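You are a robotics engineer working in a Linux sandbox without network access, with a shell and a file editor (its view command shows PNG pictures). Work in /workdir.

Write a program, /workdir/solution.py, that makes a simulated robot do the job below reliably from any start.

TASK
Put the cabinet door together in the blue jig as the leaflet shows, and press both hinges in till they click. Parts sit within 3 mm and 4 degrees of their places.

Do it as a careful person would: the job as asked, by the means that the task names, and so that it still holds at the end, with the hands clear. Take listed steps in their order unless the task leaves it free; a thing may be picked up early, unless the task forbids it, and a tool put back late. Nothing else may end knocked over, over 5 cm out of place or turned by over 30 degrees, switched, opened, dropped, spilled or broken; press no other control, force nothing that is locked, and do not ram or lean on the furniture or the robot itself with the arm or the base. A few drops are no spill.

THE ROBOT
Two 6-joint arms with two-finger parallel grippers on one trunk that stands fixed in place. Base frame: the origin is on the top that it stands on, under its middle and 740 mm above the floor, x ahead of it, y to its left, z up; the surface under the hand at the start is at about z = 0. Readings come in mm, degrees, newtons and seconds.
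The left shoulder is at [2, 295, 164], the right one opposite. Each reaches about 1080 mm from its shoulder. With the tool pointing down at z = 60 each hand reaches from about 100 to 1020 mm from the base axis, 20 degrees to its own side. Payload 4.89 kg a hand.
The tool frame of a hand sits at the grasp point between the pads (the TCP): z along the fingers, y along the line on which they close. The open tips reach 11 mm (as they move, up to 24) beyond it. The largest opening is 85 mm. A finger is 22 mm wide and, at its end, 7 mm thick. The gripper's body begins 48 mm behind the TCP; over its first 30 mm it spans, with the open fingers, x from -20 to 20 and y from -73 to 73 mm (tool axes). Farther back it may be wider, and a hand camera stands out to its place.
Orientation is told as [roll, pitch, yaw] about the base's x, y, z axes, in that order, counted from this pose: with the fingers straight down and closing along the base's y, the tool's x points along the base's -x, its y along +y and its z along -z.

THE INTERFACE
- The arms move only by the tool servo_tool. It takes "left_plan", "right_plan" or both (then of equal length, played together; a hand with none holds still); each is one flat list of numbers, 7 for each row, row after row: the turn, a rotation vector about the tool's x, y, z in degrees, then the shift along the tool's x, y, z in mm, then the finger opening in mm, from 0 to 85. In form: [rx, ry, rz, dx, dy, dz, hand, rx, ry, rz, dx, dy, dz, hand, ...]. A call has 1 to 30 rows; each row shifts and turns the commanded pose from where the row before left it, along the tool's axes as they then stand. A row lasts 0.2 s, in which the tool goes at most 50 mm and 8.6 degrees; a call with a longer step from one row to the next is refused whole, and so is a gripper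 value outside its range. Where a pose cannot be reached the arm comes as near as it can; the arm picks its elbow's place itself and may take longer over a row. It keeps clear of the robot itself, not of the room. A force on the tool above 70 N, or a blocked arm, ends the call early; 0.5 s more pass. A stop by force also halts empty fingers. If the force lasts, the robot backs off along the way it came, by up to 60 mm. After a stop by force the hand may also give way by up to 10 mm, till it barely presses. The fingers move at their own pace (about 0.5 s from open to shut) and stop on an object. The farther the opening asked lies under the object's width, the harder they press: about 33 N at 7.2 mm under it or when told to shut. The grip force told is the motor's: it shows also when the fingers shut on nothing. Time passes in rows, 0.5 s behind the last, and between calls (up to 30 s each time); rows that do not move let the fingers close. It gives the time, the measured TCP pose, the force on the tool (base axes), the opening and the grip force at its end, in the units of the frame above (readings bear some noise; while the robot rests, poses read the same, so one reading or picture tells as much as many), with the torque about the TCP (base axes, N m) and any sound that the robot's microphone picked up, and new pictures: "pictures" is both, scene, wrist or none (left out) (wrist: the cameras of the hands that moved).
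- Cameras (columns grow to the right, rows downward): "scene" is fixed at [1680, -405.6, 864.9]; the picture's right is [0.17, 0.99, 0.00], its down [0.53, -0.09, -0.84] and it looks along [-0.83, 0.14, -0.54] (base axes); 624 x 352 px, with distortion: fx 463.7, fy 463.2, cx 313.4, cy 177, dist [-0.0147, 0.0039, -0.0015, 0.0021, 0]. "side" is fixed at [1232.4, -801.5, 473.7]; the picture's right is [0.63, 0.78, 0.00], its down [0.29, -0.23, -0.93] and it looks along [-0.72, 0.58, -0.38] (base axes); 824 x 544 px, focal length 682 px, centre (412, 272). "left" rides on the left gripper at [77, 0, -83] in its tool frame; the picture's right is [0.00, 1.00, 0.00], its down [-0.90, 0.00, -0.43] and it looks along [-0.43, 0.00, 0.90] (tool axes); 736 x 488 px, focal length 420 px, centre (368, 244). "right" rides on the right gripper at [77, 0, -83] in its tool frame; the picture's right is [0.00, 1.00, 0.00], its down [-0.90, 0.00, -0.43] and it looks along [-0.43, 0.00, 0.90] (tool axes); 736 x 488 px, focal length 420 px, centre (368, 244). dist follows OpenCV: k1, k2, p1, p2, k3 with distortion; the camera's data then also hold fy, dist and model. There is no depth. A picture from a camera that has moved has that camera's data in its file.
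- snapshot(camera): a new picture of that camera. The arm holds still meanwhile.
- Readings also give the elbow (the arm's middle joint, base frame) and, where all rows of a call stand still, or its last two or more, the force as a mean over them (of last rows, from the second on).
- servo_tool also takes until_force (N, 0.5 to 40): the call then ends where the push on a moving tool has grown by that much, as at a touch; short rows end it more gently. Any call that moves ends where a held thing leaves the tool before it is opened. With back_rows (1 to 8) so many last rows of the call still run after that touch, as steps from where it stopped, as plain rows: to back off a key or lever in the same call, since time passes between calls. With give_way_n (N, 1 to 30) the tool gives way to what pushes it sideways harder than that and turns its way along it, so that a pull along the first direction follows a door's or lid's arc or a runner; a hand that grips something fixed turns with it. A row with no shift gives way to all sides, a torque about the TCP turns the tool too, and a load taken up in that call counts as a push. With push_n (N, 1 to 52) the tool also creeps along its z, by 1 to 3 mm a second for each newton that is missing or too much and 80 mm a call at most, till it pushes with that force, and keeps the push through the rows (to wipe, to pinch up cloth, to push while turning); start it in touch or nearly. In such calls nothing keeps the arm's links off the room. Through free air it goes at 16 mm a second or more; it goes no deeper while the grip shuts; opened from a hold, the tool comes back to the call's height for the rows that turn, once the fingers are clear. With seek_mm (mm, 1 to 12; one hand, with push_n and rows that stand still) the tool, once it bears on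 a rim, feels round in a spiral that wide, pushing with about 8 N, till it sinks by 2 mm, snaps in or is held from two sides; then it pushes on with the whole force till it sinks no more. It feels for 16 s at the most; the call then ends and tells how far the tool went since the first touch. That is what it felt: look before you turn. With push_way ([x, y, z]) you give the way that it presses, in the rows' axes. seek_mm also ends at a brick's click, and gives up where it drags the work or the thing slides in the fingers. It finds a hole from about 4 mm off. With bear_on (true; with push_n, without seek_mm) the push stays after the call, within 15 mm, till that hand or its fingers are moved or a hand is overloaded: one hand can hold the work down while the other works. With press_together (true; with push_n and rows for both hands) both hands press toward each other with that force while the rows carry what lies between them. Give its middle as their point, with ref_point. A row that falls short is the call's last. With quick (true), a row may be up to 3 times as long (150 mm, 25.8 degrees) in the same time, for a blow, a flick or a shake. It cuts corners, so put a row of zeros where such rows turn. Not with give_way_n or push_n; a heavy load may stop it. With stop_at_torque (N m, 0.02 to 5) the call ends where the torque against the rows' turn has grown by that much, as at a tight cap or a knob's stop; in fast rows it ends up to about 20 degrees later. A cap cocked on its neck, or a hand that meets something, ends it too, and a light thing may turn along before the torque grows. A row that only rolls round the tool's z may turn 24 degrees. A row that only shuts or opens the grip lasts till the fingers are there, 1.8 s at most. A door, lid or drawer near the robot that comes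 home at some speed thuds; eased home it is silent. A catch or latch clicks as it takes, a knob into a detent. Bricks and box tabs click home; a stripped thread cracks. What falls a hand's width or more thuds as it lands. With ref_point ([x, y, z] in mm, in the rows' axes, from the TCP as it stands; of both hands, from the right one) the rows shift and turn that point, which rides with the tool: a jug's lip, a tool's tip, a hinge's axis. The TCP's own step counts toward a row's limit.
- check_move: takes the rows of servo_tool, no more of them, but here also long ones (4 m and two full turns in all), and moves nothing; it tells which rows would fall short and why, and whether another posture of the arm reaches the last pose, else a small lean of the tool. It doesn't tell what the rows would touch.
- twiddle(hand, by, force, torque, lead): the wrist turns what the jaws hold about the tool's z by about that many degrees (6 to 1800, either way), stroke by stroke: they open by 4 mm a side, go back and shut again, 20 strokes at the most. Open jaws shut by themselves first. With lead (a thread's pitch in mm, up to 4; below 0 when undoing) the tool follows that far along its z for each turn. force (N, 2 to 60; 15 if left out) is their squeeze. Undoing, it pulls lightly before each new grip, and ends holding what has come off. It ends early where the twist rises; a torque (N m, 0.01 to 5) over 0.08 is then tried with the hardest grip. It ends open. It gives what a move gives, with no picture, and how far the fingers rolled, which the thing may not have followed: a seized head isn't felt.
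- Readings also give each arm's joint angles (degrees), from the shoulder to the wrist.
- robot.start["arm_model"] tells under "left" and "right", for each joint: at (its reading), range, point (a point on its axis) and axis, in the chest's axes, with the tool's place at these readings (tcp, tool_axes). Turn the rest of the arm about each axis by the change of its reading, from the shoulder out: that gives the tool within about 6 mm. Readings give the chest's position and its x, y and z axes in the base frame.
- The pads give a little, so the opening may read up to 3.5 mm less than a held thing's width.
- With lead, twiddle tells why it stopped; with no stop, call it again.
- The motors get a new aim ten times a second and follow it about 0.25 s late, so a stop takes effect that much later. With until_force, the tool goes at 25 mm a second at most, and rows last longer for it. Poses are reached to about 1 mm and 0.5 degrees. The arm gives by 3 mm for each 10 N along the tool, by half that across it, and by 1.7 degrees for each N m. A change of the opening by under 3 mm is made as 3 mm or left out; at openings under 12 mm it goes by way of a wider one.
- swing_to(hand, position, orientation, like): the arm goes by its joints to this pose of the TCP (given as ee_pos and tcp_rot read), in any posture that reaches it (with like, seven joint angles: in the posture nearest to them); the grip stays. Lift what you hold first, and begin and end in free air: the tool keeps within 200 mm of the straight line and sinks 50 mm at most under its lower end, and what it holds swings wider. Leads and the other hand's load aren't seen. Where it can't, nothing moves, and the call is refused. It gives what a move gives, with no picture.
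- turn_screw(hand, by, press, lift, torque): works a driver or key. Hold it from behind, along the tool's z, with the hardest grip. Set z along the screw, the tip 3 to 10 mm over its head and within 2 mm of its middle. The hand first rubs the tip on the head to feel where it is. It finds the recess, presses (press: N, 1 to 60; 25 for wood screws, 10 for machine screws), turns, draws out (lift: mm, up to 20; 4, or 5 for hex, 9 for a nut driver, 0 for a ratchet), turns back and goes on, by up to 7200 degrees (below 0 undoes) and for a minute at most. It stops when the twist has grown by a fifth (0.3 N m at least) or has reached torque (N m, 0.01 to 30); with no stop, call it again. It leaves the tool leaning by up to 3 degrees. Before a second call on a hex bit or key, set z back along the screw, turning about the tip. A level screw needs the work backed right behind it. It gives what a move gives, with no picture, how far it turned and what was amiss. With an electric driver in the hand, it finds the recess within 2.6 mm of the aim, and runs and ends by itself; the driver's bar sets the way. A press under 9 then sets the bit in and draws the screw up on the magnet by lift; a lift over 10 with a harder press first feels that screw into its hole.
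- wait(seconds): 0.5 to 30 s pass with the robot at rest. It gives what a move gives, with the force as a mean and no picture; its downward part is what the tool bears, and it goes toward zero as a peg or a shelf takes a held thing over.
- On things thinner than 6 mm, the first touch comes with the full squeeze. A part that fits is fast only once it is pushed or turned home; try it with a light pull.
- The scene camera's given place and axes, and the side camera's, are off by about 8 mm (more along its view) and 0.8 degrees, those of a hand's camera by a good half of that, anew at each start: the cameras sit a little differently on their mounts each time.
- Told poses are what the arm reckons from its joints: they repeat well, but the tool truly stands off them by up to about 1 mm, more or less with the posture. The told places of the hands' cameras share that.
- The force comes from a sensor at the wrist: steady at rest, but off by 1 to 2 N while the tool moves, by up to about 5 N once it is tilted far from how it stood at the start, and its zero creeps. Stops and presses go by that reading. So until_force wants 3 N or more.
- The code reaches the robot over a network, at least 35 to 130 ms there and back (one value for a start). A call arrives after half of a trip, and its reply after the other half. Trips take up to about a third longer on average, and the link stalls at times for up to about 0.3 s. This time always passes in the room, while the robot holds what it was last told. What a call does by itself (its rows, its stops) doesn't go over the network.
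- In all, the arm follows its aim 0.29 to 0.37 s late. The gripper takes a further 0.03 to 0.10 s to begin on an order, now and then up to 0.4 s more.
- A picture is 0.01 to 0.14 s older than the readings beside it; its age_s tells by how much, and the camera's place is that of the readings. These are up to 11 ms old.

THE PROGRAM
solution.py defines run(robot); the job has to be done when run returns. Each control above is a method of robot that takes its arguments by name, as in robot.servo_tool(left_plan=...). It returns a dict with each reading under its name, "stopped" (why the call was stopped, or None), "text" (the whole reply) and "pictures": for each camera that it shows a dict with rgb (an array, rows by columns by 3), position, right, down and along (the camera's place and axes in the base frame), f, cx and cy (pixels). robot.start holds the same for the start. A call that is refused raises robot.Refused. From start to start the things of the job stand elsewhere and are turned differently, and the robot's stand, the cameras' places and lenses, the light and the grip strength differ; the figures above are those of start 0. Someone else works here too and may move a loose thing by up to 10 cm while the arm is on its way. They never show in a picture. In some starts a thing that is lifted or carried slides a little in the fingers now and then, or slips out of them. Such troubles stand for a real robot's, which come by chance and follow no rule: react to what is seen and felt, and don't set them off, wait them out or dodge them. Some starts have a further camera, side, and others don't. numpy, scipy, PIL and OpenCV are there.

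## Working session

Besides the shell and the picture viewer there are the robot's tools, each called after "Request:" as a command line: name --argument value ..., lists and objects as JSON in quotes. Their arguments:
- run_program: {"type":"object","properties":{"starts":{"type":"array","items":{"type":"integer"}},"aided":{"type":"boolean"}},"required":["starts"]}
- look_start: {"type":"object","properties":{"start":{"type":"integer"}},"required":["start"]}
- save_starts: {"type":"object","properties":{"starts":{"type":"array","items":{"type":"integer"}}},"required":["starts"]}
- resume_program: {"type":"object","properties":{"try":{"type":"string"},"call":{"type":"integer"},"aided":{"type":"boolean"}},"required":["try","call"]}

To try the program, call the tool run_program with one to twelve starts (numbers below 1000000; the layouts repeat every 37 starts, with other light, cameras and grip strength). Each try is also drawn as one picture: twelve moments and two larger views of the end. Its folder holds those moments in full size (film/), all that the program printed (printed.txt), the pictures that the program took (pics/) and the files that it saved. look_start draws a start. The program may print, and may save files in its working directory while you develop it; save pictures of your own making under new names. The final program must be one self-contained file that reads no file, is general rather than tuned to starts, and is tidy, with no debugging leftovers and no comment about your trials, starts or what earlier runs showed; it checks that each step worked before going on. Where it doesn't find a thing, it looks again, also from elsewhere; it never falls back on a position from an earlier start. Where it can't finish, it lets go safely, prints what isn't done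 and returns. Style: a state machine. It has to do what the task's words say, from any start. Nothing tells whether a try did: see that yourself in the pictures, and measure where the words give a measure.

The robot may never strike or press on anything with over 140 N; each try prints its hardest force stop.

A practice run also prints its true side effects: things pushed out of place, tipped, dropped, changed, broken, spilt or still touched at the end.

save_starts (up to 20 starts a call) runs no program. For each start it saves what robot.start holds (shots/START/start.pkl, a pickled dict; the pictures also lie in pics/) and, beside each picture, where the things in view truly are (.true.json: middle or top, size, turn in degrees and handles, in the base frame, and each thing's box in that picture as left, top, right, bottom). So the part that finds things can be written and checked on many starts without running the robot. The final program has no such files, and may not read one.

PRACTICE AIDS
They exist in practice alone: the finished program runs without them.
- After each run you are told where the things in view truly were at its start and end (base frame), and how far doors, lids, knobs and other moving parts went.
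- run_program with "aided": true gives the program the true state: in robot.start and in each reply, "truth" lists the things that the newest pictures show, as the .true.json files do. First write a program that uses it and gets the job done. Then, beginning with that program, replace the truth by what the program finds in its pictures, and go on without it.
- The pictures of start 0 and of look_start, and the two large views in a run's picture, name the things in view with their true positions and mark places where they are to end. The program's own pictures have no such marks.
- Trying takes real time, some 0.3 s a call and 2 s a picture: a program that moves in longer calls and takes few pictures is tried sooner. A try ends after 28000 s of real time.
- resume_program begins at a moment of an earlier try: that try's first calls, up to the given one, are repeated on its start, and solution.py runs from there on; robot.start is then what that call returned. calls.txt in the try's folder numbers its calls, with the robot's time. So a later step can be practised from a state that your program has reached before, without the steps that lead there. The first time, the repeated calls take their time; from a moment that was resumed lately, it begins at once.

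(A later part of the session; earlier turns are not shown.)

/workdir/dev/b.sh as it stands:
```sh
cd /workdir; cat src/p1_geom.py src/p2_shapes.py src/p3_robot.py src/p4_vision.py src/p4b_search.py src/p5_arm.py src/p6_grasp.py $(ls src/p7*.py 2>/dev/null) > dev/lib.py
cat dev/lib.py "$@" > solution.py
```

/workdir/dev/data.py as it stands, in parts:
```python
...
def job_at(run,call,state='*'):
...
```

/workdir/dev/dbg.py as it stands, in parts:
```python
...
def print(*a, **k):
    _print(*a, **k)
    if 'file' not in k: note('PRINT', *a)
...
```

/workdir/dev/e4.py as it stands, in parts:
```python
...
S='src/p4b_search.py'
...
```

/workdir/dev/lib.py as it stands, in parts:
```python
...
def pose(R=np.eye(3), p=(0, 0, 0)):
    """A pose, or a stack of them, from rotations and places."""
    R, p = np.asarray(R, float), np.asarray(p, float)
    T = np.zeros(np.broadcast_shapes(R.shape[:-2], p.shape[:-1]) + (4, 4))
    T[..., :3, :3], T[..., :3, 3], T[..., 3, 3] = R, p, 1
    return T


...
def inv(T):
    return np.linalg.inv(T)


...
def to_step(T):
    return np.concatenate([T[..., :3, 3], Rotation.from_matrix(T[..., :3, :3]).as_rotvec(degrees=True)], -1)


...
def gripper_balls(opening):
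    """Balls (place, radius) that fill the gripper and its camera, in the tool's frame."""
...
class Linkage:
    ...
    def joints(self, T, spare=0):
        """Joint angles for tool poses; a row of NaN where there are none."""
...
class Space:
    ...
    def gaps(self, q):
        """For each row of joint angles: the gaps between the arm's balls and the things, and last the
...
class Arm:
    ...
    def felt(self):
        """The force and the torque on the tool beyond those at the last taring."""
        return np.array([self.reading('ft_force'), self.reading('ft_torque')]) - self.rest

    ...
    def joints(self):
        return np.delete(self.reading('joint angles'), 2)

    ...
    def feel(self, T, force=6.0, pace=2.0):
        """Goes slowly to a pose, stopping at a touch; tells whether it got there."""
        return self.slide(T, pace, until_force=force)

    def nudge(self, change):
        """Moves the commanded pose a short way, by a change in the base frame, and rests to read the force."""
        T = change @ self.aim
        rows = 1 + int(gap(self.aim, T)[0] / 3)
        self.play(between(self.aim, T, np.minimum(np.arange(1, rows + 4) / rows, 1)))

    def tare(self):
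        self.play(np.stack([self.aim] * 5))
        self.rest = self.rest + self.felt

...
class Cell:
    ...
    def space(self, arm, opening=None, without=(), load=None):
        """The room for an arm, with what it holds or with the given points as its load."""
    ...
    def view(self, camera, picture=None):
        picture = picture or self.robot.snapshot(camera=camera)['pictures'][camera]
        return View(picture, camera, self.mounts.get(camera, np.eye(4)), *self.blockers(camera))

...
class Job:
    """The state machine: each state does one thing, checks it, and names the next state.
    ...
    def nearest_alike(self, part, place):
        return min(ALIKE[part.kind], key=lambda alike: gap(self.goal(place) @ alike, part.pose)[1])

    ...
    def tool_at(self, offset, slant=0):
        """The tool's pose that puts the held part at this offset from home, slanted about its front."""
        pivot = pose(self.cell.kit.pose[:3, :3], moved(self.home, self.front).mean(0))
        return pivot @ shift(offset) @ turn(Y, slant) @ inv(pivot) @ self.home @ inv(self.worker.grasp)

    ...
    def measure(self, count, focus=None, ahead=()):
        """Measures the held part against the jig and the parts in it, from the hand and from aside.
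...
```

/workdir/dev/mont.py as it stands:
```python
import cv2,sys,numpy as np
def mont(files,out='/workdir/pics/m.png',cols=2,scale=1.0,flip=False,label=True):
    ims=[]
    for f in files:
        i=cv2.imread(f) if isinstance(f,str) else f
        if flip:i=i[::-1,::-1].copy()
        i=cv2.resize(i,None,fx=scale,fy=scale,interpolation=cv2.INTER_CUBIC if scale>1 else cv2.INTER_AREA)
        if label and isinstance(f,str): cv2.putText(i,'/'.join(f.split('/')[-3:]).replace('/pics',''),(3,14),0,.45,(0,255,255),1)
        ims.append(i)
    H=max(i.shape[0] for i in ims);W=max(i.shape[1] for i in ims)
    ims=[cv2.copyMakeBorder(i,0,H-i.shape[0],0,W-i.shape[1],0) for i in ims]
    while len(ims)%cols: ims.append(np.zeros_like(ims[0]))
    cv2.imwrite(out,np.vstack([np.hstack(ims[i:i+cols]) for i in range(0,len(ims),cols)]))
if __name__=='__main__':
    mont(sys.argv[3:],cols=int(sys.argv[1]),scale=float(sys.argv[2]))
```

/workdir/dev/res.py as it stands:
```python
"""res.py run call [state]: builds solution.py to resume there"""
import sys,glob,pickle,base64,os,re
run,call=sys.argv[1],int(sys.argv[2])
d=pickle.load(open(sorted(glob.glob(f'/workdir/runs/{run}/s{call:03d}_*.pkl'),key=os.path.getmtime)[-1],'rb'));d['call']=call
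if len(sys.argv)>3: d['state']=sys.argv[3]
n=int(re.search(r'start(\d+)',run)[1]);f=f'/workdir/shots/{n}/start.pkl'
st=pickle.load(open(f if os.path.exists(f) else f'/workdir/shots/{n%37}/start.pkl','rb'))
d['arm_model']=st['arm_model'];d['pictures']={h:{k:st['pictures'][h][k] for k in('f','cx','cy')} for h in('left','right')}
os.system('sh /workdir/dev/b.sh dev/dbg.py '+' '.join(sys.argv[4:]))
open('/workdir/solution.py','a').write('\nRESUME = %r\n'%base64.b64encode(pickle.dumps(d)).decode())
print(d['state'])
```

```bash
cd /workdir; ls runs/032_start98 | grep -v "^[sd][0-9]"; for r in runs/032_*; do echo "$r snaps $(grep -c 'heard: snap' $r/log.txt) leant $(grep -c 'leant' $r/log.txt) withdraw $(grep -c '^withdraw' $r/log.txt) again $(grep -c '^again' $r/log.txt) thud $(grep -c 'heard: thud' $r/log.txt) reach $(grep -c 'out of reach' $r/log.txt)"; done; grep -h "^again\|^withdraw" runs/032_*/log.txt | sort | uniq -c; grep -n "STATE\|^again\|^there\|^plan\|PRINT\|not arrived" runs/032_start81/log.txt | sed -n '/again/,$p' | head -70 | cut -c1-220
```

```text
calls.txt
film
film.png
log.txt
pics
printed.txt
solution.py
runs/032_start74 snaps 2 leant 0 withdraw 0 again 0 thud 1 reach 0
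runs/032_start75 snaps 2 leant 0 withdraw 0 again 2 thud 1 reach 0
runs/032_start78 snaps 2 leant 0 withdraw 0 again 2 thud 0 reach 0
runs/032_start79 snaps 2 leant 0 withdraw 0 again 1 thud 0 reach 0
runs/032_start80 snaps 2 leant 0 withdraw 0 again 3 thud 0 reach 0
runs/032_start81 snaps 2 leant 0 withdraw 0 again 5 thud 0 reach 0
runs/032_start83 snaps 2 leant 0 withdraw 0 again 1 thud 0 reach 0
runs/032_start84 snaps 2 leant 0 withdraw 0 again 1 thud 0 reach 0
runs/032_start87 snaps 2 leant 0 withdraw 0 again 2 thud 0 reach 0
runs/032_start90 snaps 2 leant 0 withdraw 0 again 7 thud 2 reach 0
runs/032_start97 snaps 2 leant 0 withdraw 0 again 8 thud 0 reach 0
runs/032_start98 snaps 2 leant 0 withdraw 0 again 2 thud 0 reach 0
      7 again the bored stile stands off the middle
      1 again the fingers do not get round the rail
     11 again the hinge has moved
      1 again the panel has moved
      1 again the plain stile does not go home
      2 again the rail has moved
      4 again the rail is not made out
      7 again the rail meets something on its way
320:again the hinge has moved
321:STATE hand_over 1158.10 496
325:STATE take 1170.20 502
326:there hinge 0.51 173.17 1.00 [ 1.44  0.05  0.75 -0.21  0.9  -0.74]
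327:again the hinge has moved
328:STATE hand_over 1188.20 507
332:STATE take 1206.30 514
333:there hinge 0.56 170.51 1.00 [ 1.38  0.4   0.46  0.24  1.15 -0.94]
334:again the hinge has moved
335:STATE hand_over 1214.80 518
339:STATE take 1231.80 527
340:there hinge 0.51 168.79 1.00 [ 1.27  0.16  0.07  0.19  1.02 -0.66]
341:again the hinge has moved
342:STATE hand_over 1246.30 532
346:STATE take 1259.00 538
347:there hinge 0.56 170.02 1.00 [ 1.19  0.47  0.27  0.19  0.99 -0.96]
348:again the hinge has moved
349:PRINT take: the hinge has moved
350:STATE recover 1271.70 541
351:STATE set_aside 1282.30 544
352:STATE carry 1282.30 544
353:STATE lay_down 1298.40 546
356:STATE choose 1306.90 549
357:STATE survey 1313.20 551
359:there hinge 0.86 886.28 1.00 [-0.01 -0.06 -0.02  0.03 -0.03  0.14]
367:STATE choose 1399.30 589
369:STATE locate 1399.30 589
371:STATE plan 1427.50 594
372:plan right lay_down 4.31 39.80 [21.    0.   29.89] [ 0.  0. -1.] [-1.  0. -0.] [312.   107.93  27.79  14.64  12.17 -99.74] [0. 0. 0.]
373:STATE take 1427.50 594
374:there hinge 0.85 281.52 1.00 [-0.24  0.11 -0.24 -0.26 -0.12  0.15]
375:there hinge 0.85 298.54 1.00 [-0.34  0.01 -0.18 -0.45  0.17  0.09]
377:STATE carry 1457.90 605
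378:STATE lay_down 1465.50 607
381:STATE choose 1474.10 610
383:STATE locate 1474.10 610
385:STATE plan 1485.70 614
386:plan left hand_over 1.67 39.80 [14.69  0.   29.06] [ 0.26  0.   -0.97] [0.97 0.   0.26] [ 346.33   10.84  194.38  -10.59   77.99 -147.06] [0. 0. 0.]
387:STATE take 1517.60 617
388:there hinge 0.94 242.91 1.00 [ 0.16 -0.04  0.3   0.04  0.03  0.08]
389:there hinge 0.94 237.13 1.00 [-0.05 -0.01  0.36 -0.1  -0.28  0.01]
391:STATE carry 1538.50 626
392:STATE hand_over 1555.00 630
396:STATE take 1574.70 637
397:there hinge 0.80 214.17 1.00 [ 0.42  0.46  0.13 -0.26 -0.35  0.33]
398:there hinge 0.89 197.54 1.00 [-0.19  0.47 -0.29 -0.26 -0.06  0.25]
400:STATE carry 1605.00 649
401:STATE line_up 1615.00 652
408:STATE insert 1653.20 668
420:STATE release 1670.10 679
422:STATE choose 1683.20 685
423:STATE press 1683.20 685
429:STATE choose 1728.00 702
430:STATE check 1728.00 702
431:there hinge 0.89 477.22 1.00 [ 0.07 -0.16  0.03 -0.06 -0.04  0.23]
432:there hinge 0.88 269.79 1.00 [-0.26  0.13 -0.42 -0.42  0.   -0.3 ]
```

```bash
cd /workdir && n=$(grep -n "^again" runs/032_start97/log.txt | head -1 | cut -d: -f1); sed -n "$((n-22)),$((n+75))p" runs/032_start97/log.txt | cut -c1-230
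```

```text
lead [-0.32 -0.63 35.46  0.25 -0.11  0.04] [0.42 0.14 0.2 ] [0.   0.04 0.01] -0.01
lead [-0.24 -0.85 34.46  0.25 -0.11  0.04] [ 0.35 -0.07  0.2 ] [ 0.02  0.05 -0.  ] 0.00
lead [-0.24 -0.71 32.76  0.25 -0.11  0.04] [ 0.    0.28 -0.2 ] [-0.02 -0.01 -0.  ] -0.01
lead [-0.24 -0.71 30.86  0.25 -0.11  0.04] [-0.35  0.35 -0.1 ] [-0.04 -0.06  0.  ] -0.01
lead [-0.03 -0.64 29.46  0.25 -0.11  0.04] [ 0.    0.42 -0.  ] [-0.04 -0.02 -0.  ] -0.02
lead [-0.24 -0.71 27.86  0.25 -0.11  0.04] [-0.21 -0.07 -0.  ] [ 0.02 -0.05  0.  ] -0.02
lead [-0.17 -0.78 26.86  0.25 -0.11  0.04] [-0.07 -0.07  0.2 ] [ 0.02 -0.02  0.  ] -0.01
lead [-0.03 -0.78 25.06  0.25 -0.11  0.04] [-0.35  0.21 -0.1 ] [-0.02 -0.08  0.  ] -0.03
lead [-0.1  -0.47 23.56  0.35 -0.11  0.04] [ 0.    0.28 -0.1 ] [0.05 0.01 0.01] 0.01
lead [-0.17 -0.35 21.86  0.25 -0.11  0.04] [ 0.    0.42 -0.3 ] [-0.01 -0.01 -0.03] -0.01
lead [-0.45 -0.5  20.76  0.25 -0.11  0.04] [ 0.    0.42 -0.1 ] [-0.04 -0.01 -0.01] -0.01
lead [-0.24 -0.43 19.36  0.25 -0.11  0.04] [ 0.35  0.07 -0.1 ] [ 0.    0.04 -0.01] -0.01
lead [-0.24 -0.43 17.56  0.25 -0.11  0.04] [ 0.    0.14 -0.5 ] [-0.01 -0.01  0.  ] -0.01
   # 83 ["stopped in row 7 (right hand): the force on the tool changed by as much as was asked; the commanded pose now lies on the row's line, as far along as the tool got"] {}
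lead [-0.04 -0.53  7.27  0.15 -0.31  0.04] [-0.21 -0.07 -0.2 ] [0.01 0.06 0.01] 0.09
lead [-0.06 -0.55  7.96 -0.15 -0.01  0.04] [-0.35  0.21 -0.2 ] [-0.01 -0.04 -0.01] 0.01
lead [-0.04 -0.59  7.17 -0.05 -0.31  0.04] [-2.54  2.83  2.4 ] [ 0.06 -0.24  0.  ] 0.10
lead [-0.04 -0.69  6.97 -0.15 -0.31  0.04] [-0.64  0.92  4.2 ] [ 0.03 -0.25 -0.03] -0.17
lead [-0.11 -0.66  6.97 -0.05 -0.31  0.04] [ 2.83  3.82 10.4 ] [ 0.08 -0.25  0.02] -0.64
lead [-0.2  -0.65  6.96 -0.25 -0.01  0.04] [-1.42 -0.14  6.  ] [ 0.04 -0.13 -0.09] 0.06
lead [-0.37 -0.62  6.85 -0.15  0.09  0.04] [0.78 1.63 9.3 ] [ 0.08 -0.26 -0.15] -0.36
lead [-0.43 -0.43  6.84 -0.25  0.29  0.04] [-2.19 -0.78  6.3 ] [ 0.    0.07 -0.15] 0.37
again the plain stile does not go home
STATE line_up 221.40 98
weak
jitter [-0. -0.  0. -0.  0.  0.]
measured [ 0.54 -0.17 -6.27 -0.05 -0.17  0.02] sup 0.94 921 kit 0.82 [] []
gate [ -0.41  -3.54 106.88  -0.3   -0.08   0.06]
jitter [-0.    0.    0.    0.01  0.    0.  ]
measured [ 0.05  0.25 -0.27 -0.17  0.05 -0.04] sup 0.96 696 kit 0.78 [] []
gate [ -0.37  -1.58 106.79  -0.08   0.26   0.02]
STATE insert 249.00 113
steered [ -0.29  -0.24 106.29  -0.08   0.26   0.02]
thread [-0.43 -0.24 97.99 -0.08  0.26  0.02] [ 0. -0.  0.] [-0.  0. -0.]
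thread [-0.43 -0.38 97.09 -0.08  0.26  0.02] [-0.21 -0.07 -0.2 ] [ 0.01 -0.03  0.01]
thread [-0.29 -0.38 96.59 -0.08  0.26  0.02] [-0.28  0.   -0.1 ] [ 0.01 -0.05  0.  ]
thread [-0.36 -0.17 94.69 -0.08  0.26  0.02] [-0.28  0.   -0.  ] [-0.01 -0.04  0.  ]
thread [-0.29 -0.39 94.29 -0.08  0.26  0.02] [ 0.    0.14 -0.  ] [-0.02 -0.01 -0.  ]
thread [-0.29 -0.39 93.39 -0.08  0.26  0.02] [-0.14  0.    0.1 ] [-0.   -0.03  0.  ]
thread [-0.29 -0.39 92.39 -0.08  0.26  0.02] [-0.42  0.28  0.1 ] [-0.04 -0.08  0.  ]
thread [-0.22 -0.31 91.59 -0.08  0.26  0.02] [-0.14  0.14  0.4 ] [-0.02 -0.05  0.01]
thread [-0.29 -0.1  90.49 -0.08  0.26  0.02] [-0.14  0.    0.1 ] [-0.01 -0.02  0.01]
thread [-0.22 -0.17 89.19 -0.08  0.26  0.02] [-0.14  0.28 -0.  ] [-0.04 -0.03 -0.  ]
thread [-0.22 -0.32 88.19 -0.08  0.26  0.02] [0.21 0.07 0.1 ] [-0.01  0.01 -0.  ]
thread [-0.36 -0.17 87.19 -0.08  0.26  0.02] [0.21 0.21 0.2 ] [-0.04  0.02  0.01]
thread [-0.15 -0.25 86.49 -0.08  0.26  0.02] [ 0.07  0.07 -0.1 ] [-0.01  0.    0.01]
thread [-0.08 -0.32 84.89 -0.08  0.26  0.02] [0.14 0.14 0.1 ] [-0.02  0.01 -0.  ]
lead [-0.15 -0.39 60.59 -0.08  0.26  0.02] [ 0.14 -0.14  0.6 ] [ 0.03 -0.01  0.  ] -0.03
lead [-0.28 -0.4  35.89 -0.08  0.26  0.02] [-0.21 -0.07 -0.  ] [ 0.01 -0.04  0.  ] -0.01
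lead [-0.28 -0.26 34.29 -0.08  0.26  0.02] [0.14 0.14 0.1 ] [-0.01  0.01 -0.  ] -0.01
lead [-0.21 -0.47 32.49 -0.08  0.26  0.02] [ 0.14  0.28 -0.  ] [-0.04  0.01  0.01] -0.00
lead [-0.28 -0.4  31.09 -0.08  0.26  0.02] [ 0.21 -0.21  0.1 ] [0.03 0.03 0.01] -0.00
lead [-0.28 -0.26 29.79 -0.08  0.26  0.02] [ 0.57 -0.42  0.1 ] [0.04 0.07 0.01] -0.01
lead [-0.07 -0.19 28.19 -0.08  0.26  0.02] [ 0.28 -0.   -0.1 ] [0.   0.03 0.01] -0.01
lead [-0.35 -0.33 26.59 -0.08  0.26  0.02] [ 0.28 -0.    0.2 ] [0.   0.03 0.01] -0.01
lead [-0.35 -0.19 25.39 -0.08  0.26  0.02] [ 0.14 -0.28  0.  ] [0.04 0.01 0.01] -0.00
lead [-0.07 -0.33 23.49 -0.08  0.26  0.02] [0.28 0.14 0.1 ] [-0.02  0.04 -0.  ] -0.00
lead [-0.28 -0.26 21.99 -0.08  0.26  0.02] [-0.07  0.07 -0.  ] [-0.01 -0.01  0.01] 0.00
lead [-0.35 -0.19 20.79 -0.08  0.26  0.02] [-0.   0.   0.1] [ 0.01 -0.01  0.01] -0.01
lead [-0.21 -0.05 19.09 -0.08  0.26  0.02] [-0.28  0.28  0.1 ] [-0.03 -0.06  0.01] -0.02
lead [-0.21 -0.19 17.69 -0.08  0.26  0.02] [0.07 0.07 0.2 ] [-0.01 -0.01  0.  ] -0.02
lead [-0.27 -0.05  4.2  -0.07  0.06  0.02] [ 2.19 -0.21  0.3 ] [ 0.02  0.09 -0.  ] -0.20
lead [-0.34  0.13  2.2   0.03  0.06  0.02] [0.42 0.14 0.3 ] [-0.01 -0.05  0.  ] -0.11
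lead [-0.27  0.06  0.5   0.03  0.06  0.02] [ 0.07 -0.35  0.5 ] [ 0.03 -0.06  0.01] -0.07
lead [-0.15 -0.05  0.11 -0.07 -0.04  0.02] [-0.71  0.57  2.2 ] [-0.01 -0.51  0.07] -0.41
lead [-0.34 -0.12  0.   -0.07  0.06  0.02] [-0.21 -0.21  3.  ] [-0.01  0.39 -0.05] 0.42
STATE release 307.30 148
released [-0.    0.26  0.17  0.09  0.01  0.05] 0.96
STATE choose 317.90 153
choose rail [ -3.51  -0.95 -51.82 -54.14] [121.5  40.  134. ]
STATE locate 317.90 153
   rail [-214.1  -86.6   38. ] x [0.98 0.19 0.02] up [ 0.02  1.   -0.08] sup 0.83 713 cover 0.94
STATE plan 327.70 157
plan right line_up 3.71 81.00 [  0.    13.98 -10.  ] [ 0. -1.  0.] [ 0. -0. -1.] [121.5   40.32 134.   180.    -0.     0.  ] [0. 0. 0.]
STATE take 327.70 157
there rail 0.93 284.16 1.00 [ 0.65  0.31 -1.16  0.17  0.05 -0.08]
there rail 0.96 250.36 1.00 [ 0.5   0.38 -0.85  0.11  0.05 -0.13]
gripped 56.70 [0.  0.1 2.6] [ 0.   -0.8  -0.36 -0.21  0.03 -0.13]
STATE carry 344.80 164
STATE line_up 351.30 166
jitter [-0.01  0.01 -0.    0.   -0.   -0.03]
measured [-0.84 -0.55 -1.6   0.01  0.14 -1.04] sup 0.91 269 kit 0.75 [0.77] [59]
   # 172 ["stopped in row 14 (right hand): the force on the tool changed by as much as was asked; the commanded pose now lies on the row's line, as far along as the tool got"] {}
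again the rail meets something on its way
STATE line_up 365.60 173
jitter [ 0.  0.  0. -0.  0. -0.]
measured [ 0.07  0.03 -0.32  0.03  0.04 -0.01] sup 0.91 599 kit 0.70 [0.96] [534]
   # 182 ["stopped in row 14 (right hand): the force on the tool changed by as much as was asked; the commanded pose now lies on the row's line, as far along as the tool got"] {}
again the rail meets something on its way
STATE line_up 386.60 183
jitter [ 0. -0.  0.  0.  0.  0.]
measured [-0.06 -0.06  0.02  0.05  0.    0.25] sup 0.87 669 kit 0.71 [0.94] [648]
   # 192 ["stopped in row 14 (right hand): the force on the tool changed by as much as was asked; the commanded pose now lies on the row's line, as far along as the tool got"] {}
again the rail meets something on its way
STATE line_up 409.10 193
jitter [ 0.  0. -0. -0.  0. -0.]
measured [ 0.37 -0.13  0.03  0.13 -0.01 -0.  ] sup 0.86 661 kit 0.72 [0.92] [501]
   # 205 ["stopped in row 14 (right hand): the force on the tool changed by as much as was asked; the commanded pose now lies on the row's line, as far along as the tool got"] {}
```

```bash
cd /workdir && grep -n "STATE\|^again\|^plan\|PRINT\|^measured\|^gate\|^choose\|#\|^   rail" runs/032_start97/log.txt | sed -n '/PRINT line_up/,$p' | head -70 | cut -c1-200; sed -n 3,12p runs/032_start97/log.txt | cut -c1-200; ls runs/032_start97/*.jpg | head -20; sed -n 165,176p runs/032_start97/calls.txt | cut -c1-300
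```

```text
150:PRINT line_up: the rail meets something on its way
151:STATE recover 452.70 214
152:STATE set_aside 458.40 216
153:STATE carry 458.40 216
154:STATE lay_down 479.60 222
155:   # 223 ["stopped in row 15 (right hand): the force on the tool changed by as much as was asked; the commanded pose now lies on the row's line, as far along as the tool got"] {}
157:STATE choose 488.20 225
158:STATE survey 488.20 225
164:   rail [-308.1   60.8   22.4] x [-0.99  0.12  0.01] up [0.01 1.   0.  ] sup 0.90 1843 cover 0
165:   rail [-223.2    8.6   25.2] x [ 0.91 -0.41 -0.02] up [-0.02  1.   -0.05] sup 0.96 1457 cover 0
168:STATE choose 569.60 260
169:choose rail [-10.5    6.65   6.5  -10.5 ] [121.5  40.  134. ]
170:STATE locate 569.60 260
171:   rail [-308.3   60.2   21.9] x [-0.99  0.12  0.01] up [0.01 1.   0.  ] sup 0.91 723 cover 1.00
172:STATE plan 614.60 266
173:plan right line_up 3.88 81.00 [  0.    13.98 -10.  ] [ 0. -1.  0.] [ 0. -0. -1.] [121.5   40.54 134.   180.    -0.    -0.  ] [0. 0. 0.]
174:STATE take 614.60 266
178:STATE carry 638.70 277
179:STATE line_up 656.10 282
182:measured [ 0.32 -3.97 -1.08  4.33  0.19 -1.38] sup 0.87 356 kit 0.68 [1.] [472]
183:   # 288 ["stopped in row 14 (right hand): the force on the tool changed by as much as was asked; the commanded pose now lies on the row's line, as far along as the tool got"] {}
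184:again the rail meets something on its way
185:STATE line_up 674.90 289
188:measured [-0.22  0.08  4.5  -1.62 -0.04 -0.31] sup 0.88 720 kit 0.72 [0.98] [678]
189:gate [-1.81 -1.18 12.08 -0.1  -0.17  0.14]
191:measured [ 0.44 -0.42  0.06 -0.03 -0.   -0.11] sup 0.87 538 kit 0.69 [0.88] [462]
192:gate [-0.09 -0.38 12.55 -0.03 -0.18  0.05]
193:STATE insert 694.00 301
205:STATE release 709.40 311
207:STATE choose 726.10 319
208:choose rail [0.] [-121.5   40.   134. ]
209:STATE locate 726.10 319
210:   rail [-223.4    8.6   23.9] x [ 0.91 -0.41  0.  ] up [ 0.    1.   -0.05] sup 0.90 875 cover 1.00
211:STATE plan 743.20 325
212:plan right line_up 2.47 81.00 [ 0.   16.87 19.74] [ 0.   -0.87 -0.5 ] [ 0.    0.5  -0.87] [-121.5    39.78  134.     -0.     -0.    180.  ] [0. 0. 0.]
213:STATE take 743.20 325
217:STATE carry 760.60 332
218:STATE line_up 774.60 336
221:measured [-0.36  0.54  0.3  -0.17 -0.01  0.31] sup 0.80 339 kit 0.77 [0.99 0.  ] [784   0]
222:gate [ 2.43 -0.94 12.8   0.2   0.14  0.25]
224:measured [ 0.26 -0.71 -0.21  0.15  0.01  0.06] sup 0.83 757 kit 0.84 [0.94 0.  ] [910   0]
225:gate [ 0.97  0.16 12.29  0.05  0.12  0.31]
226:STATE insert 806.00 350
238:STATE release 824.20 362
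240:STATE choose 837.00 368
241:choose panel [0.] [  0.  40. 133.]
242:STATE locate 837.00 368
244:STATE plan 848.40 372
245:plan right line_up 4.33 29.60 [-0.   0.  24.4] [ 0.  0. -1.] [-1.  0. -0.] [  0.03  39.84 133.     0.     0.     0.02] [0. 0. 0.]
246:STATE take 848.40 372
250:STATE carry 870.70 382
251:STATE line_up 885.50 386
253:measured [ 1.22 -0.02  1.54 -0.13 -0.01  0.3 ] sup 0.88 158 kit 0.91 [0.98 0.9  0.9 ] [380 458 148]
254:gate [ -0.21  -0.91 129.55  -0.21  -0.07   0.01]
256:measured [-0.01  0.07 -0.4   0.2   0.08 -0.05] sup 0.86 280 kit 0.88 [0.93 0.85 0.86] [861 877 449]
257:gate [ -0.05  -0.44 129.16  -0.02   0.    -0.06]
258:STATE insert 910.80 400
297:STATE release 986.30 445
299:STATE choose 996.30 450
300:choose bored stile [0.] [  0.   40.  215.5]
301:STATE locate 996.30 450
303:STATE plan 1019.20 458
304:plan right line_up 4.92 43.00 [-0.    0.   12.29] [ 0.  0. -1.] [-1.  0. -0.] [  0.    39.6  215.5    0.     0.    -0.06] [0. 0. 0.]
305:STATE take 1019.20 458
309:STATE carry 1037.90 465
310:STATE line_up 1041.00 466
312:measured [ 0.44  0.15  1.02  0.47 -0.04 -0.03] sup 0.95 437 kit 0.92 [0.89 0.8  0.85 0.98] [120 345 122 135]
313:gate [ 0.47 -0.88 13.11  0.12 -0.36  0.02]
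315:measured [ 0.06 -0.22 -0.29 -0.11 -0.02 -0.06] sup 0.97 915 kit 0.84 [0.88 0.79 0.82 1.  ] [321 409 313  53]
316:gate [ 0.05  0.71 13.01  0.01 -0.28  0.08]
bores [ -29.31 -160.08  -57.49  131.78]
   panel [295.   40.   73.9] x [-1.  0. -0.] up [-0. -0.  1.] sup 0.93 953 cover 0
   plain stile [ -0.  -58.1  40.8] x [ 1.  0. -0.] up [-0.  0.  1.] sup 0.96 3166 cover 0
   bored stile [  -0.1 -124.6   41.1] x [ 1.  0. -0.] up [-0.  0.  1.] sup 0.94 1564 cover 0
   rail [-213.9  -85.6   38.8] x [ 0.98  0.19 -0.  ] up [-0.    1.   -0.08] sup 0.94 1431 cover 0
   rail [-223.3    8.7   25.2] x [ 0.91 -0.41 -0.01] up [-0.01  1.   -0.05] sup 0.98 700 cover 0
   hinge [ 235.  -109.7   27. ] x [ 0.    1.   -0.01] up [-0.01  0.01  1.  ] sup 0.88 1795 cover 0
   hinge [ 410.2 -100.8   24.2] x [-1.    0.02 -0.01] up [-0.01  0.    1.  ] sup 0.83 1001 cover 0
STATE choose 49.20 20
choose plain stile [0.] [ 0.  40.  52.5]
runs/032_start97/d01_survey.jpg
runs/032_start97/d02_locate.jpg
runs/032_start97/d03_measure.jpg
runs/032_start97/d04_measure.jpg
runs/032_start97/d05_measure.jpg
runs/032_start97/d06_measure.jpg
runs/032_start97/d07_released.jpg
runs/032_start97/d08_locate.jpg
runs/032_start97/d09_measure.jpg
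runs/032_start97/d10_measure.jpg
runs/032_start97/d11_measure.jpg
runs/032_start97/d12_measure.jpg
runs/032_start97/d13_measure.jpg
runs/032_start97/d14_survey.jpg
runs/032_start97/d15_locate.jpg
runs/032_start97/d16_measure.jpg
runs/032_start97/d17_measure.jpg
runs/032_start97/d18_measure.jpg
runs/032_start97/d19_released.jpg
runs/032_start97/d20_locate.jpg
165 346.8 s servo_tool
166 351.3 s servo_tool
167 351.4 s snapshot
168 355.9 s servo_tool
169 355.9 s snapshot
170 358.6 s servo_tool
171 359.5 s servo_tool
172 363.0 s servo_tool
173 365.6 s servo_tool
174 365.6 s snapshot
175 365.7 s snapshot
176 371.6 s servo_tool
```

View /workdir/runs/032_start97/d11_measure.jpg

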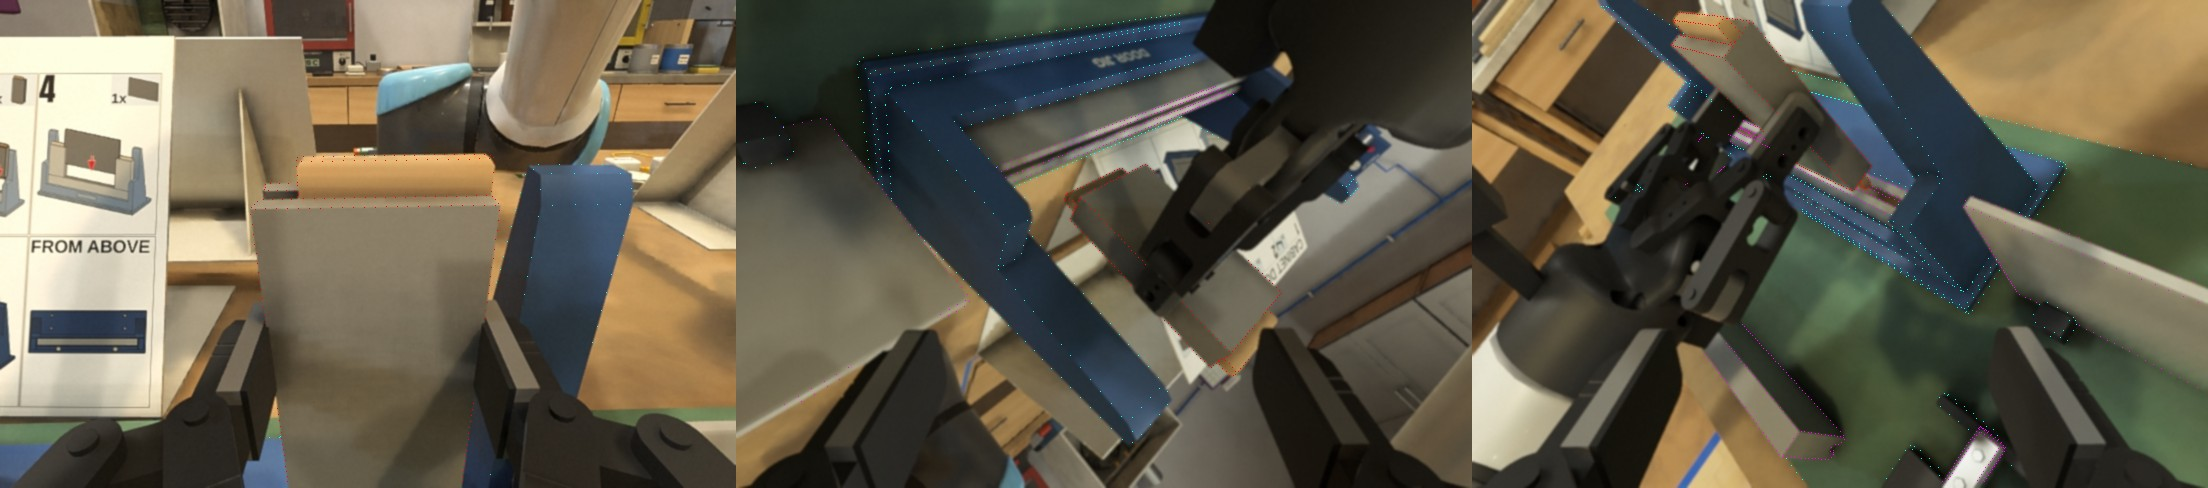

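```bash
cd /workdir/dev && cat > t30.py <<'E'
from data import *
S.CALLS=[0]
for call in (173,183,193,289):
    j=job_at('032_start97',call,'line_up');c=j.cell;a=j.worker;p=j.part;K=inv(c.kit.pose)
    print(call,'offset',j.offset, 'aim',to_step(K@a.aim),'rest',pickle.load(open(f'/workdir/runs/032_start97/s{call}_line_up.pkl','rb'))['rests']['right'][0])
    for off in (*j.place.gates,np.zeros(3)):
        T=j.tool_at(off);q=a.linkage.joints(T)
        g=c.space(a).gaps(q)[0]
        n=len(gripper_balls(57))
        print('  ',off,q.round(),'links',g[:31].min().round(1),g[:31].argmin(),'hand',g[31:31+n].min().round(1),g[31:31+n].argmin(),'load',g[31+n:-2].min().round(1),g[-2:])
E
OMP_NUM_THREADS=1 python t30.py
```

```text
173 offset [-30.24  -7.84  39.64] aim [ 91.16  15.4  182.41 -70.2  -68.67 -70.2 ] rest [-5.5 -2.7  1. ]
   [-30. -10.  40.] [[ 28.  55.  54.  19. 106.   0.]] links 61.9 27 hand 15.3 47 load 21.0 [ 99.   169.21]
   [-1.5 -1.5 13. ] [[ 30.  55.  58.  23. 104.   0.]] links 35.0 27 hand 6.8 47 load 1.8 [ 99.   177.71]
   [0. 0. 0.] [[ 30.  55.  59.  25. 104.   0.]] links 22.0 27 hand 5.3 47 load -0.1 [ 99.   179.21]
183 offset [-30.24  -7.38  41.26] aim [ 91.38  15.61 182.49 -70.24 -68.67 -70.16] rest [-5.6 -2.5  0.6]
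   [-30. -10.  40.] [[ 28.  55.  54.  19. 106.   0.]] links 62.1 27 hand 15.0 57 load 21.0 [ 99.   169.39]
   [-1.5 -1.5 13. ] [[ 30.  55.  58.  23. 104.   0.]] links 35.2 27 hand 6.5 57 load 1.6 [ 99.   177.89]
   [0. 0. 0.] [[ 30.  55.  59.  25. 104.   0.]] links 22.2 27 hand 5.0 57 load -0.1 [ 99.   179.39]
193 offset [-31.09  -8.48  41.34] aim [ 91.5   15.68 182.23 -70.16 -68.78 -70.04] rest [-5.4 -2.7  0.7]
   [-30. -10.  40.] [[ 28.  55.  54.  19. 106.   0.]] links 62.0 27 hand 14.9 57 load 21.0 [ 99.  169.5]
   [-1.5 -1.5 13. ] [[ 30.  55.  59.  23. 104.   0.]] links 35.1 27 hand 6.4 57 load 1.5 [ 99. 178.]
   [0. 0. 0.] [[ 30.  55.  59.  25. 104.   0.]] links 22.1 27 hand 4.9 57 load -0.1 [ 99.  179.5]
289 offset [-30.3  -10.41  39.87] aim [ 90.96  12.88 184.07 -73.52 -71.66 -68.4 ] rest [-5.6 -2.7  0.7]
   [-30. -10.  40.] [[ 28.  53.  55.  22. 106.  -1.]] links 79.2 27 hand 17.4 57 load 21.0 [ 99.   169.53]
   [-1.5 -1.5 13. ] [[ 30.  53.  59.  26. 104.  -1.]] links 52.3 27 hand 8.9 57 load 1.4 [ 99.   178.03]
   [0. 0. 0.] [[ 30.  53.  60.  28. 104.  -1.]] links 39.3 27 hand 7.4 57 load -0.1 [ 99.   179.53]
```

```bash
cd /workdir && cat > dev/x1.py <<'E'

def line_up(self):
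    arm, R = self.worker, self.cell.kit.pose[:3, :3]
    self.alike = self.nearest_alike(self.part, self.place)
    self.measure(1, self.front, [self.tool_at(self.place.gates[1])])
    arm.tare()
    g0, g1 = self.place.gates
    for rep in range(2):
        ok = arm.feel(self.tool_at(g0), 5, 3)
        print('g0', ok, self.off(), arm.felt[0] @ R)
        ok = arm.feel(self.tool_at(g1), 5, 3)
        print('g1', ok, self.off(), arm.felt[0] @ R, arm.felt[1] @ R)
        arm.nudge(np.eye(4))
        print('rest', self.off(), arm.felt[0] @ R, arm.felt[1] @ R)
    arm.feel(self.tool_at(g0), 15, 3)
    for s in np.linspace(0, 1, 15)[1:]:
        arm.nudge(self.tool_at(g0 + s * (g1 - g0)) @ inv(arm.aim))
        print('step', g0 + s * (g1 - g0), self.off(), arm.felt[0] @ R, arm.felt[1] @ R)
    self.cell.view('left')
    Job.finish = lambda self: None
Job.line_up = line_up
E
python dev/res.py 032_start97 166 line_up dev/x1.py
```

```text
line_up
```

Request:
resume_program --try "032_start97" --call 166

```text
start 97: the program ran to its end; ended at 400 s after 26 calls; force stops 0; side effects: door rail1 is still touched; picture: runs/033_start97/film.png
truly, at the start (base frame, mm): plain stile middle [575.0, -146.0, 41.0], turned 135.0 degrees; tenoned rail middle [746.0, -278.0, 38.0], turned -34.0 degrees; tenoned rail middle [685.0, -351.0, 24.0], turned -69.0 degrees; door panel middle [297.0, -7.0, 74.0], turned 135.0 degrees; bored stile middle [622.0, -99.0, 41.0], turned -45.0 degrees; press-in hinge middle [429.0, 40.0, 29.0], turned -45.0 degrees; press-in hinge middle [331.0, 157.0, 27.0], turned 44.0 degrees; door leaflet middle [534.0, -572.0, 133.0], turned 133.0 degrees; door jig middle [484.0, -237.0, 119.0], turned 135.0 degrees; door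 kit board middle [534.0, -187.0, 17.0], turned 135.0 degrees
truly, at the end (base frame, mm): plain stile middle [506.0, -216.0, 53.0], turned 135.0 degrees; tenoned rail middle [422.0, -131.0, 148.0], turned -45.0 degrees; tenoned rail middle [686.0, -351.0, 24.0], turned -69.0 degrees; door panel middle [297.0, -7.0, 74.0], turned 135.0 degrees; bored stile middle [622.0, -99.0, 41.0], turned -45.0 degrees; press-in hinge middle [429.0, 40.0, 29.0], turned -45.0 degrees; press-in hinge middle [331.0, 157.0, 27.0], turned 44.0 degrees; door jig middle [484.0, -237.0, 119.0], turned 135.0 degrees; door kit board middle [534.0, -187.0, 17.0], turned 135.0 degrees
g0 True [-29.99  -9.68  40.06  -0.03  -0.11   0.08] [ 0.35 -0.35  0.3 ]
g1 True [-2.46 -0.85 13.57 -0.02 -0.12  0.08] [-0.14  0.    0.1 ] [-0.01 -0.01 -0.05]
rest [-2.51 -0.94 13.56 -0.03 -0.11 -0.02] [ 0.07 -0.35  0.3 ] [-0.04 -0.01 -0.01]
g0 True [-30.49  -9.19  40.16  -0.04  -0.11   0.08] [-0.   -0.14 -0.1 ]
g1 True [-2.74 -1.27 13.17 -0.02 -0.12  0.08] [ 0.07 -0.35 -0.4 ] [ 0.06 -0.01 -0.01]
rest [-2.82 -1.35 13.16 -0.03 -0.11  0.08] [-0.07 -0.35 -0.4 ] [ 0.06 -0.01 -0.03]
step [-27.96  -9.39  38.07] [-28.43  -8.41  38.06  -0.03  -0.11   0.08] [-0.   -0.42  0.3 ] [-0.04  0.01 -0.03]
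step [-25.93  -8.79  36.14] [-26.59  -8.41  35.96  -0.03  -0.11   0.08] [-0.07 -0.21  0.2 ] [-0.03  0.   -0.04]
step [-23.89  -8.18  34.21] [-24.89  -7.14  34.76  -0.03  -0.11   0.08] [ 0.28 -0.28  0.3 ] [-0.04  0.    0.03]
step [-21.86  -7.57  32.29] [-22.77  -6.57  32.96  -0.03  -0.11   0.08] [0.   0.28 0.2 ] [-0.01 -0.01 -0.01]
step [-19.82  -6.96  30.36] [-20.51  -6.29  30.66  -0.03  -0.11   0.08] [ 0.07 -0.21  0.1 ] [-0.01 -0.01 -0.01]
step [-17.79  -6.36  28.43] [-18.39  -5.73  29.16  -0.03  -0.11   0.08] [ 0.14 -0.14 -0.3 ] [ 0.04 -0.    0.  ]
step [-15.75  -5.75  26.5 ] [-16.62  -4.81  26.96  -0.03  -0.11   0.08] [ 0.28 -0.42  0.2 ] [-0.04  0.    0.02]
step [-13.71  -5.14  24.57] [-14.42  -4.32  25.26  -0.03  -0.11   0.08] [-0.   -0.14 -0.1 ] [ 0.02  0.01 -0.03]
step [-11.68  -4.54  22.64] [-12.3   -3.89  22.76  -0.03  -0.11   0.08] [-0.21 -0.64  0.  ] [ 0.01 -0.01 -0.05]
step [-9.64 -3.93 20.71] [-10.32  -3.61  20.96  -0.03  -0.11   0.08] [-0.   -0.28  0.  ] [ 0.01 -0.   -0.02]
step [-7.61 -3.32 18.79] [-8.41 -3.26 19.66 -0.03 -0.11  0.08] [0.35 0.07 0.1 ] [-0.02 -0.01  0.02]
step [-5.57 -2.71 16.86] [-7.   -2.13 17.16 -0.03 -0.11  0.08] [ 0.14 -0.    0.4 ] [-0.06  0.   -0.  ]
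step [-3.54 -2.11 14.93] [-4.59 -1.57 15.26 -0.03 -0.11  0.08] [ 0.21  0.21 -0.  ] [0.01 0.01 0.01]
step [-1.5 -1.5 13. ] [-2.33 -1.43 14.06 -0.03 -0.11  0.08] [0.07 0.07 0.1 ] [ 0.   -0.   -0.01]
```

```bash
cd /workdir && for r in 90 81; do grep -B4 "^again the hinge has moved" runs/032_start$r/log.txt | grep -v "^jitter\|^--" | cut -c1-150 | head -40; echo; done; grep -h -B3 "^again the rail is not made\|^again the rail has moved\|^again the panel has moved\|^again the fingers" runs/032_*/log.txt | cut -c1-200; ls runs/032_start81/*there.jpg runs/032_start90/*there.jpg
```

```text
measured [ 0.68  0.34 -0.51  1.76  0.83 -0.99] sup 0.79 544 kit 0.80 [0.69 0.75 0.77 0.   0.89 0.82] [ 88 175  95   0 217 158]
STATE take 1064.10 464
there hinge 0.56 135.36 0.62 [ 0.61 -1.19  0.48  0.12 -0.19 -0.97]
again the hinge has moved
measured [-0.04 -0.48  0.35  0.02 -0.59 -0.1 ] sup 0.68 710 kit 0.84 [0.67 0.67 0.79 0.   0.82 0.8 ] [111 160 264   0 180 108]
STATE take 1096.20 476
there hinge 0.57 135.00 0.63 [ 0.65 -0.64  0.12  0.05  0.25 -1.12]
again the hinge has moved
measured [-0.13 -0.34 -0.22 -1.47  0.01 -0.93] sup 0.71 675 kit 0.80 [0.8  0.66 0.75 0.   0.83 0.82] [323 150 397   0 234 274]
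STATE take 1131.70 491
there hinge 0.57 134.87 1.00 [ 0.95 -0.83  0.12  0.09 -0.16 -0.68]
again the hinge has moved
measured [ 0.09 -0.24 -0.07 -0.46 -0.47  0.02] sup 0.75 661 kit 0.77 [0.73 0.76 0.75 0.   0.8  0.79] [203 139 381   0 228 179]
STATE take 1163.30 504
there hinge 0.60 134.52 0.81 [ 0.9  -0.47  0.25  0.24  0.11 -0.58]
again the hinge has moved
measured [-0.72  1.33  0.14  1.97 -0.03  0.62] sup 0.66 456 kit 0.85 [0.86 0.94 0.87 0.   0.9  1.  ] [408 124 153   0  94   7]
STATE take 1438.20 599
there hinge 0.59 174.76 0.81 [ 1.78 -1.03 -0.68 -0.31  0.13  0.17]
again the hinge has moved
measured [ 0.07 -0.15 -1.22 -0.25 -0.66  0.3 ] sup 0.65 709 kit 0.82 [0.78 0.89 0.68 0.   0.93 0.81] [209 131 378   0 183 142]
STATE take 1461.90 609
there hinge 0.62 175.55 0.99 [ 0.72 -0.62  0.97 -0.66  0.31 -0.39]
again the hinge has moved

measured [-1.73 -0.57  0.4   0.5  -0.26 -0.02] sup 0.73 373 kit 0.84 [0.91 0.   0.85 0.   0.   0.  ] [102   0 109   0   0   0]
STATE take 1141.40 490
there hinge 0.60 175.17 1.00 [ 1.62  0.03 -0.32  0.28  0.33 -0.75]
again the hinge has moved
measured [-0.03 -0.21 -0.42  0.06  0.01 -0.05] sup 0.75 561 kit 0.82 [0.87 0.   0.78 0.   0.8  0.  ] [166   0 202   0  41   0]
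STATE take 1170.20 502
there hinge 0.51 173.17 1.00 [ 1.44  0.05  0.75 -0.21  0.9  -0.74]
again the hinge has moved
measured [ 0.16 -0.17  0.39 -0.66 -0.26 -0.05] sup 0.74 586 kit 0.83 [0.83 0.   0.7  0.   0.   0.  ] [128   0 150   0   0   0]
STATE take 1206.30 514
there hinge 0.56 170.51 1.00 [ 1.38  0.4   0.46  0.24  1.15 -0.94]
again the hinge has moved
measured [ 0.1  -0.11  0.16 -0.04  0.06  0.07] sup 0.78 611 kit 0.83 [0.83 0.   0.73 0.   0.   0.  ] [108   0 111   0   0   0]
STATE take 1231.80 527
there hinge 0.51 168.79 1.00 [ 1.27  0.16  0.07  0.19  1.02 -0.66]
again the hinge has moved
measured [-0.09 -0.02 -0.16 -0.03 -0.02  0.05] sup 0.74 575 kit 0.85 [0.92 0.   0.89 0.   0.   0.  ] [102   0 137   0   0   0]
STATE take 1259.00 538
there hinge 0.56 170.02 1.00 [ 1.19  0.47  0.27  0.19  0.99 -0.96]
again the hinge has moved

released [ 0.07 -0.04  0.46 -0.01 -0.06  0.01] 0.88
STATE locate 454.90 200
   rail [ 48.6 134.6  49.6] x [0.04 0.05 1.  ] up [ 1.   -0.   -0.06] sup 0.66 272 cover 0.99
again the rail is not made out
STATE locate 469.10 206
   # 207 ['heard: thud'] {'heard': 'thud'}
   rail [  3.1 123.2  33.9] x [ 1.  0. -0.] up [-0.  1. -0.] sup 1.00 139 cover 1.00
again the rail is not made out
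--
plan right line_up 2.47 81.00 [  0.   -16.87 -19.74] [0.   0.87 0.5 ] [ 0.   -0.5   0.87] [-121.5    39.98  134.      0.    180.      0.  ] [0. 0. 0.]
STATE take 234.30 96
there rail 0.09 266.79 0.60 [ 2.32  0.58 -0.15  0.06 -0.48  0.11]
again the rail has moved
--
plan right line_up 4.33 29.60 [-0.   0.  24.4] [ 0.  0. -1.] [-1.  0. -0.] [  0.17  39.4  133.     0.     0.     0.09] [0. 0. 0.]
STATE take 459.20 202
there panel 0.52 113.30 1.00 [ 0.   -0.06 -0.46  0.31  0.27  0.59]
again the panel has moved
--
there rail 0.96 283.01 1.00 [ 0.07  0.19 -0.4  -0.15 -0.05 -0.15]
   # 128 ["stopped in row 21 (right hand): the force on the tool changed by as much as was asked; the commanded pose now lies on the row's line, as far along as the tool got"] {}
not arrived stopped in row 21 (right hand): the force on the tool changed by as much as was asked; the commanded pose now lies on the row's line, as far along as the tool got [-0.25  0.56 -6.17 -0.82 
again the fingers do not get round the rail
STATE locate 327.50 129
   rail [-334.    23.7   22. ] x [-0.25 -0.97 -0.  ] up [-0.  1.  0.] sup 0.94 216 cover 1.00
again the rail is not made out
--
plan right line_up 3.16 81.00 [ 0.   13.32 15.04] [ 0.   -0.97 -0.26] [ 0.   -0.26  0.97] [-121.5   40.   134.     0.     0.   180. ] [0. 0. 0.]
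STATE take 359.90 146
there rail 0.20 285.15 0.04 [ 2.27  1.06 -0.19  0.07 -1.08 -0.16]
again the rail has moved
STATE locate 370.10 151
   rail [-478.8 -114.9   10.2] x [-0.66  0.75 -0.  ] up [-0.    1.    0.01] sup 1.00 136 cover 0.98
again the rail is not made out
runs/032_start81/d15_there.jpg
runs/032_start81/d20_there.jpg
runs/032_start81/d33_there.jpg
runs/032_start81/d35_there.jpg
runs/032_start81/d37_there.jpg
runs/032_start81/d39_there.jpg
runs/032_start81/d41_there.jpg
runs/032_start90/d15_there.jpg
runs/032_start90/d20_there.jpg
runs/032_start90/d32_there.jpg
runs/032_start90/d34_there.jpg
runs/032_start90/d36_there.jpg
runs/032_start90/d38_there.jpg
runs/032_start90/d43_there.jpg
runs/032_start90/d45_there.jpg
runs/032_start90/d47_there.jpg
```

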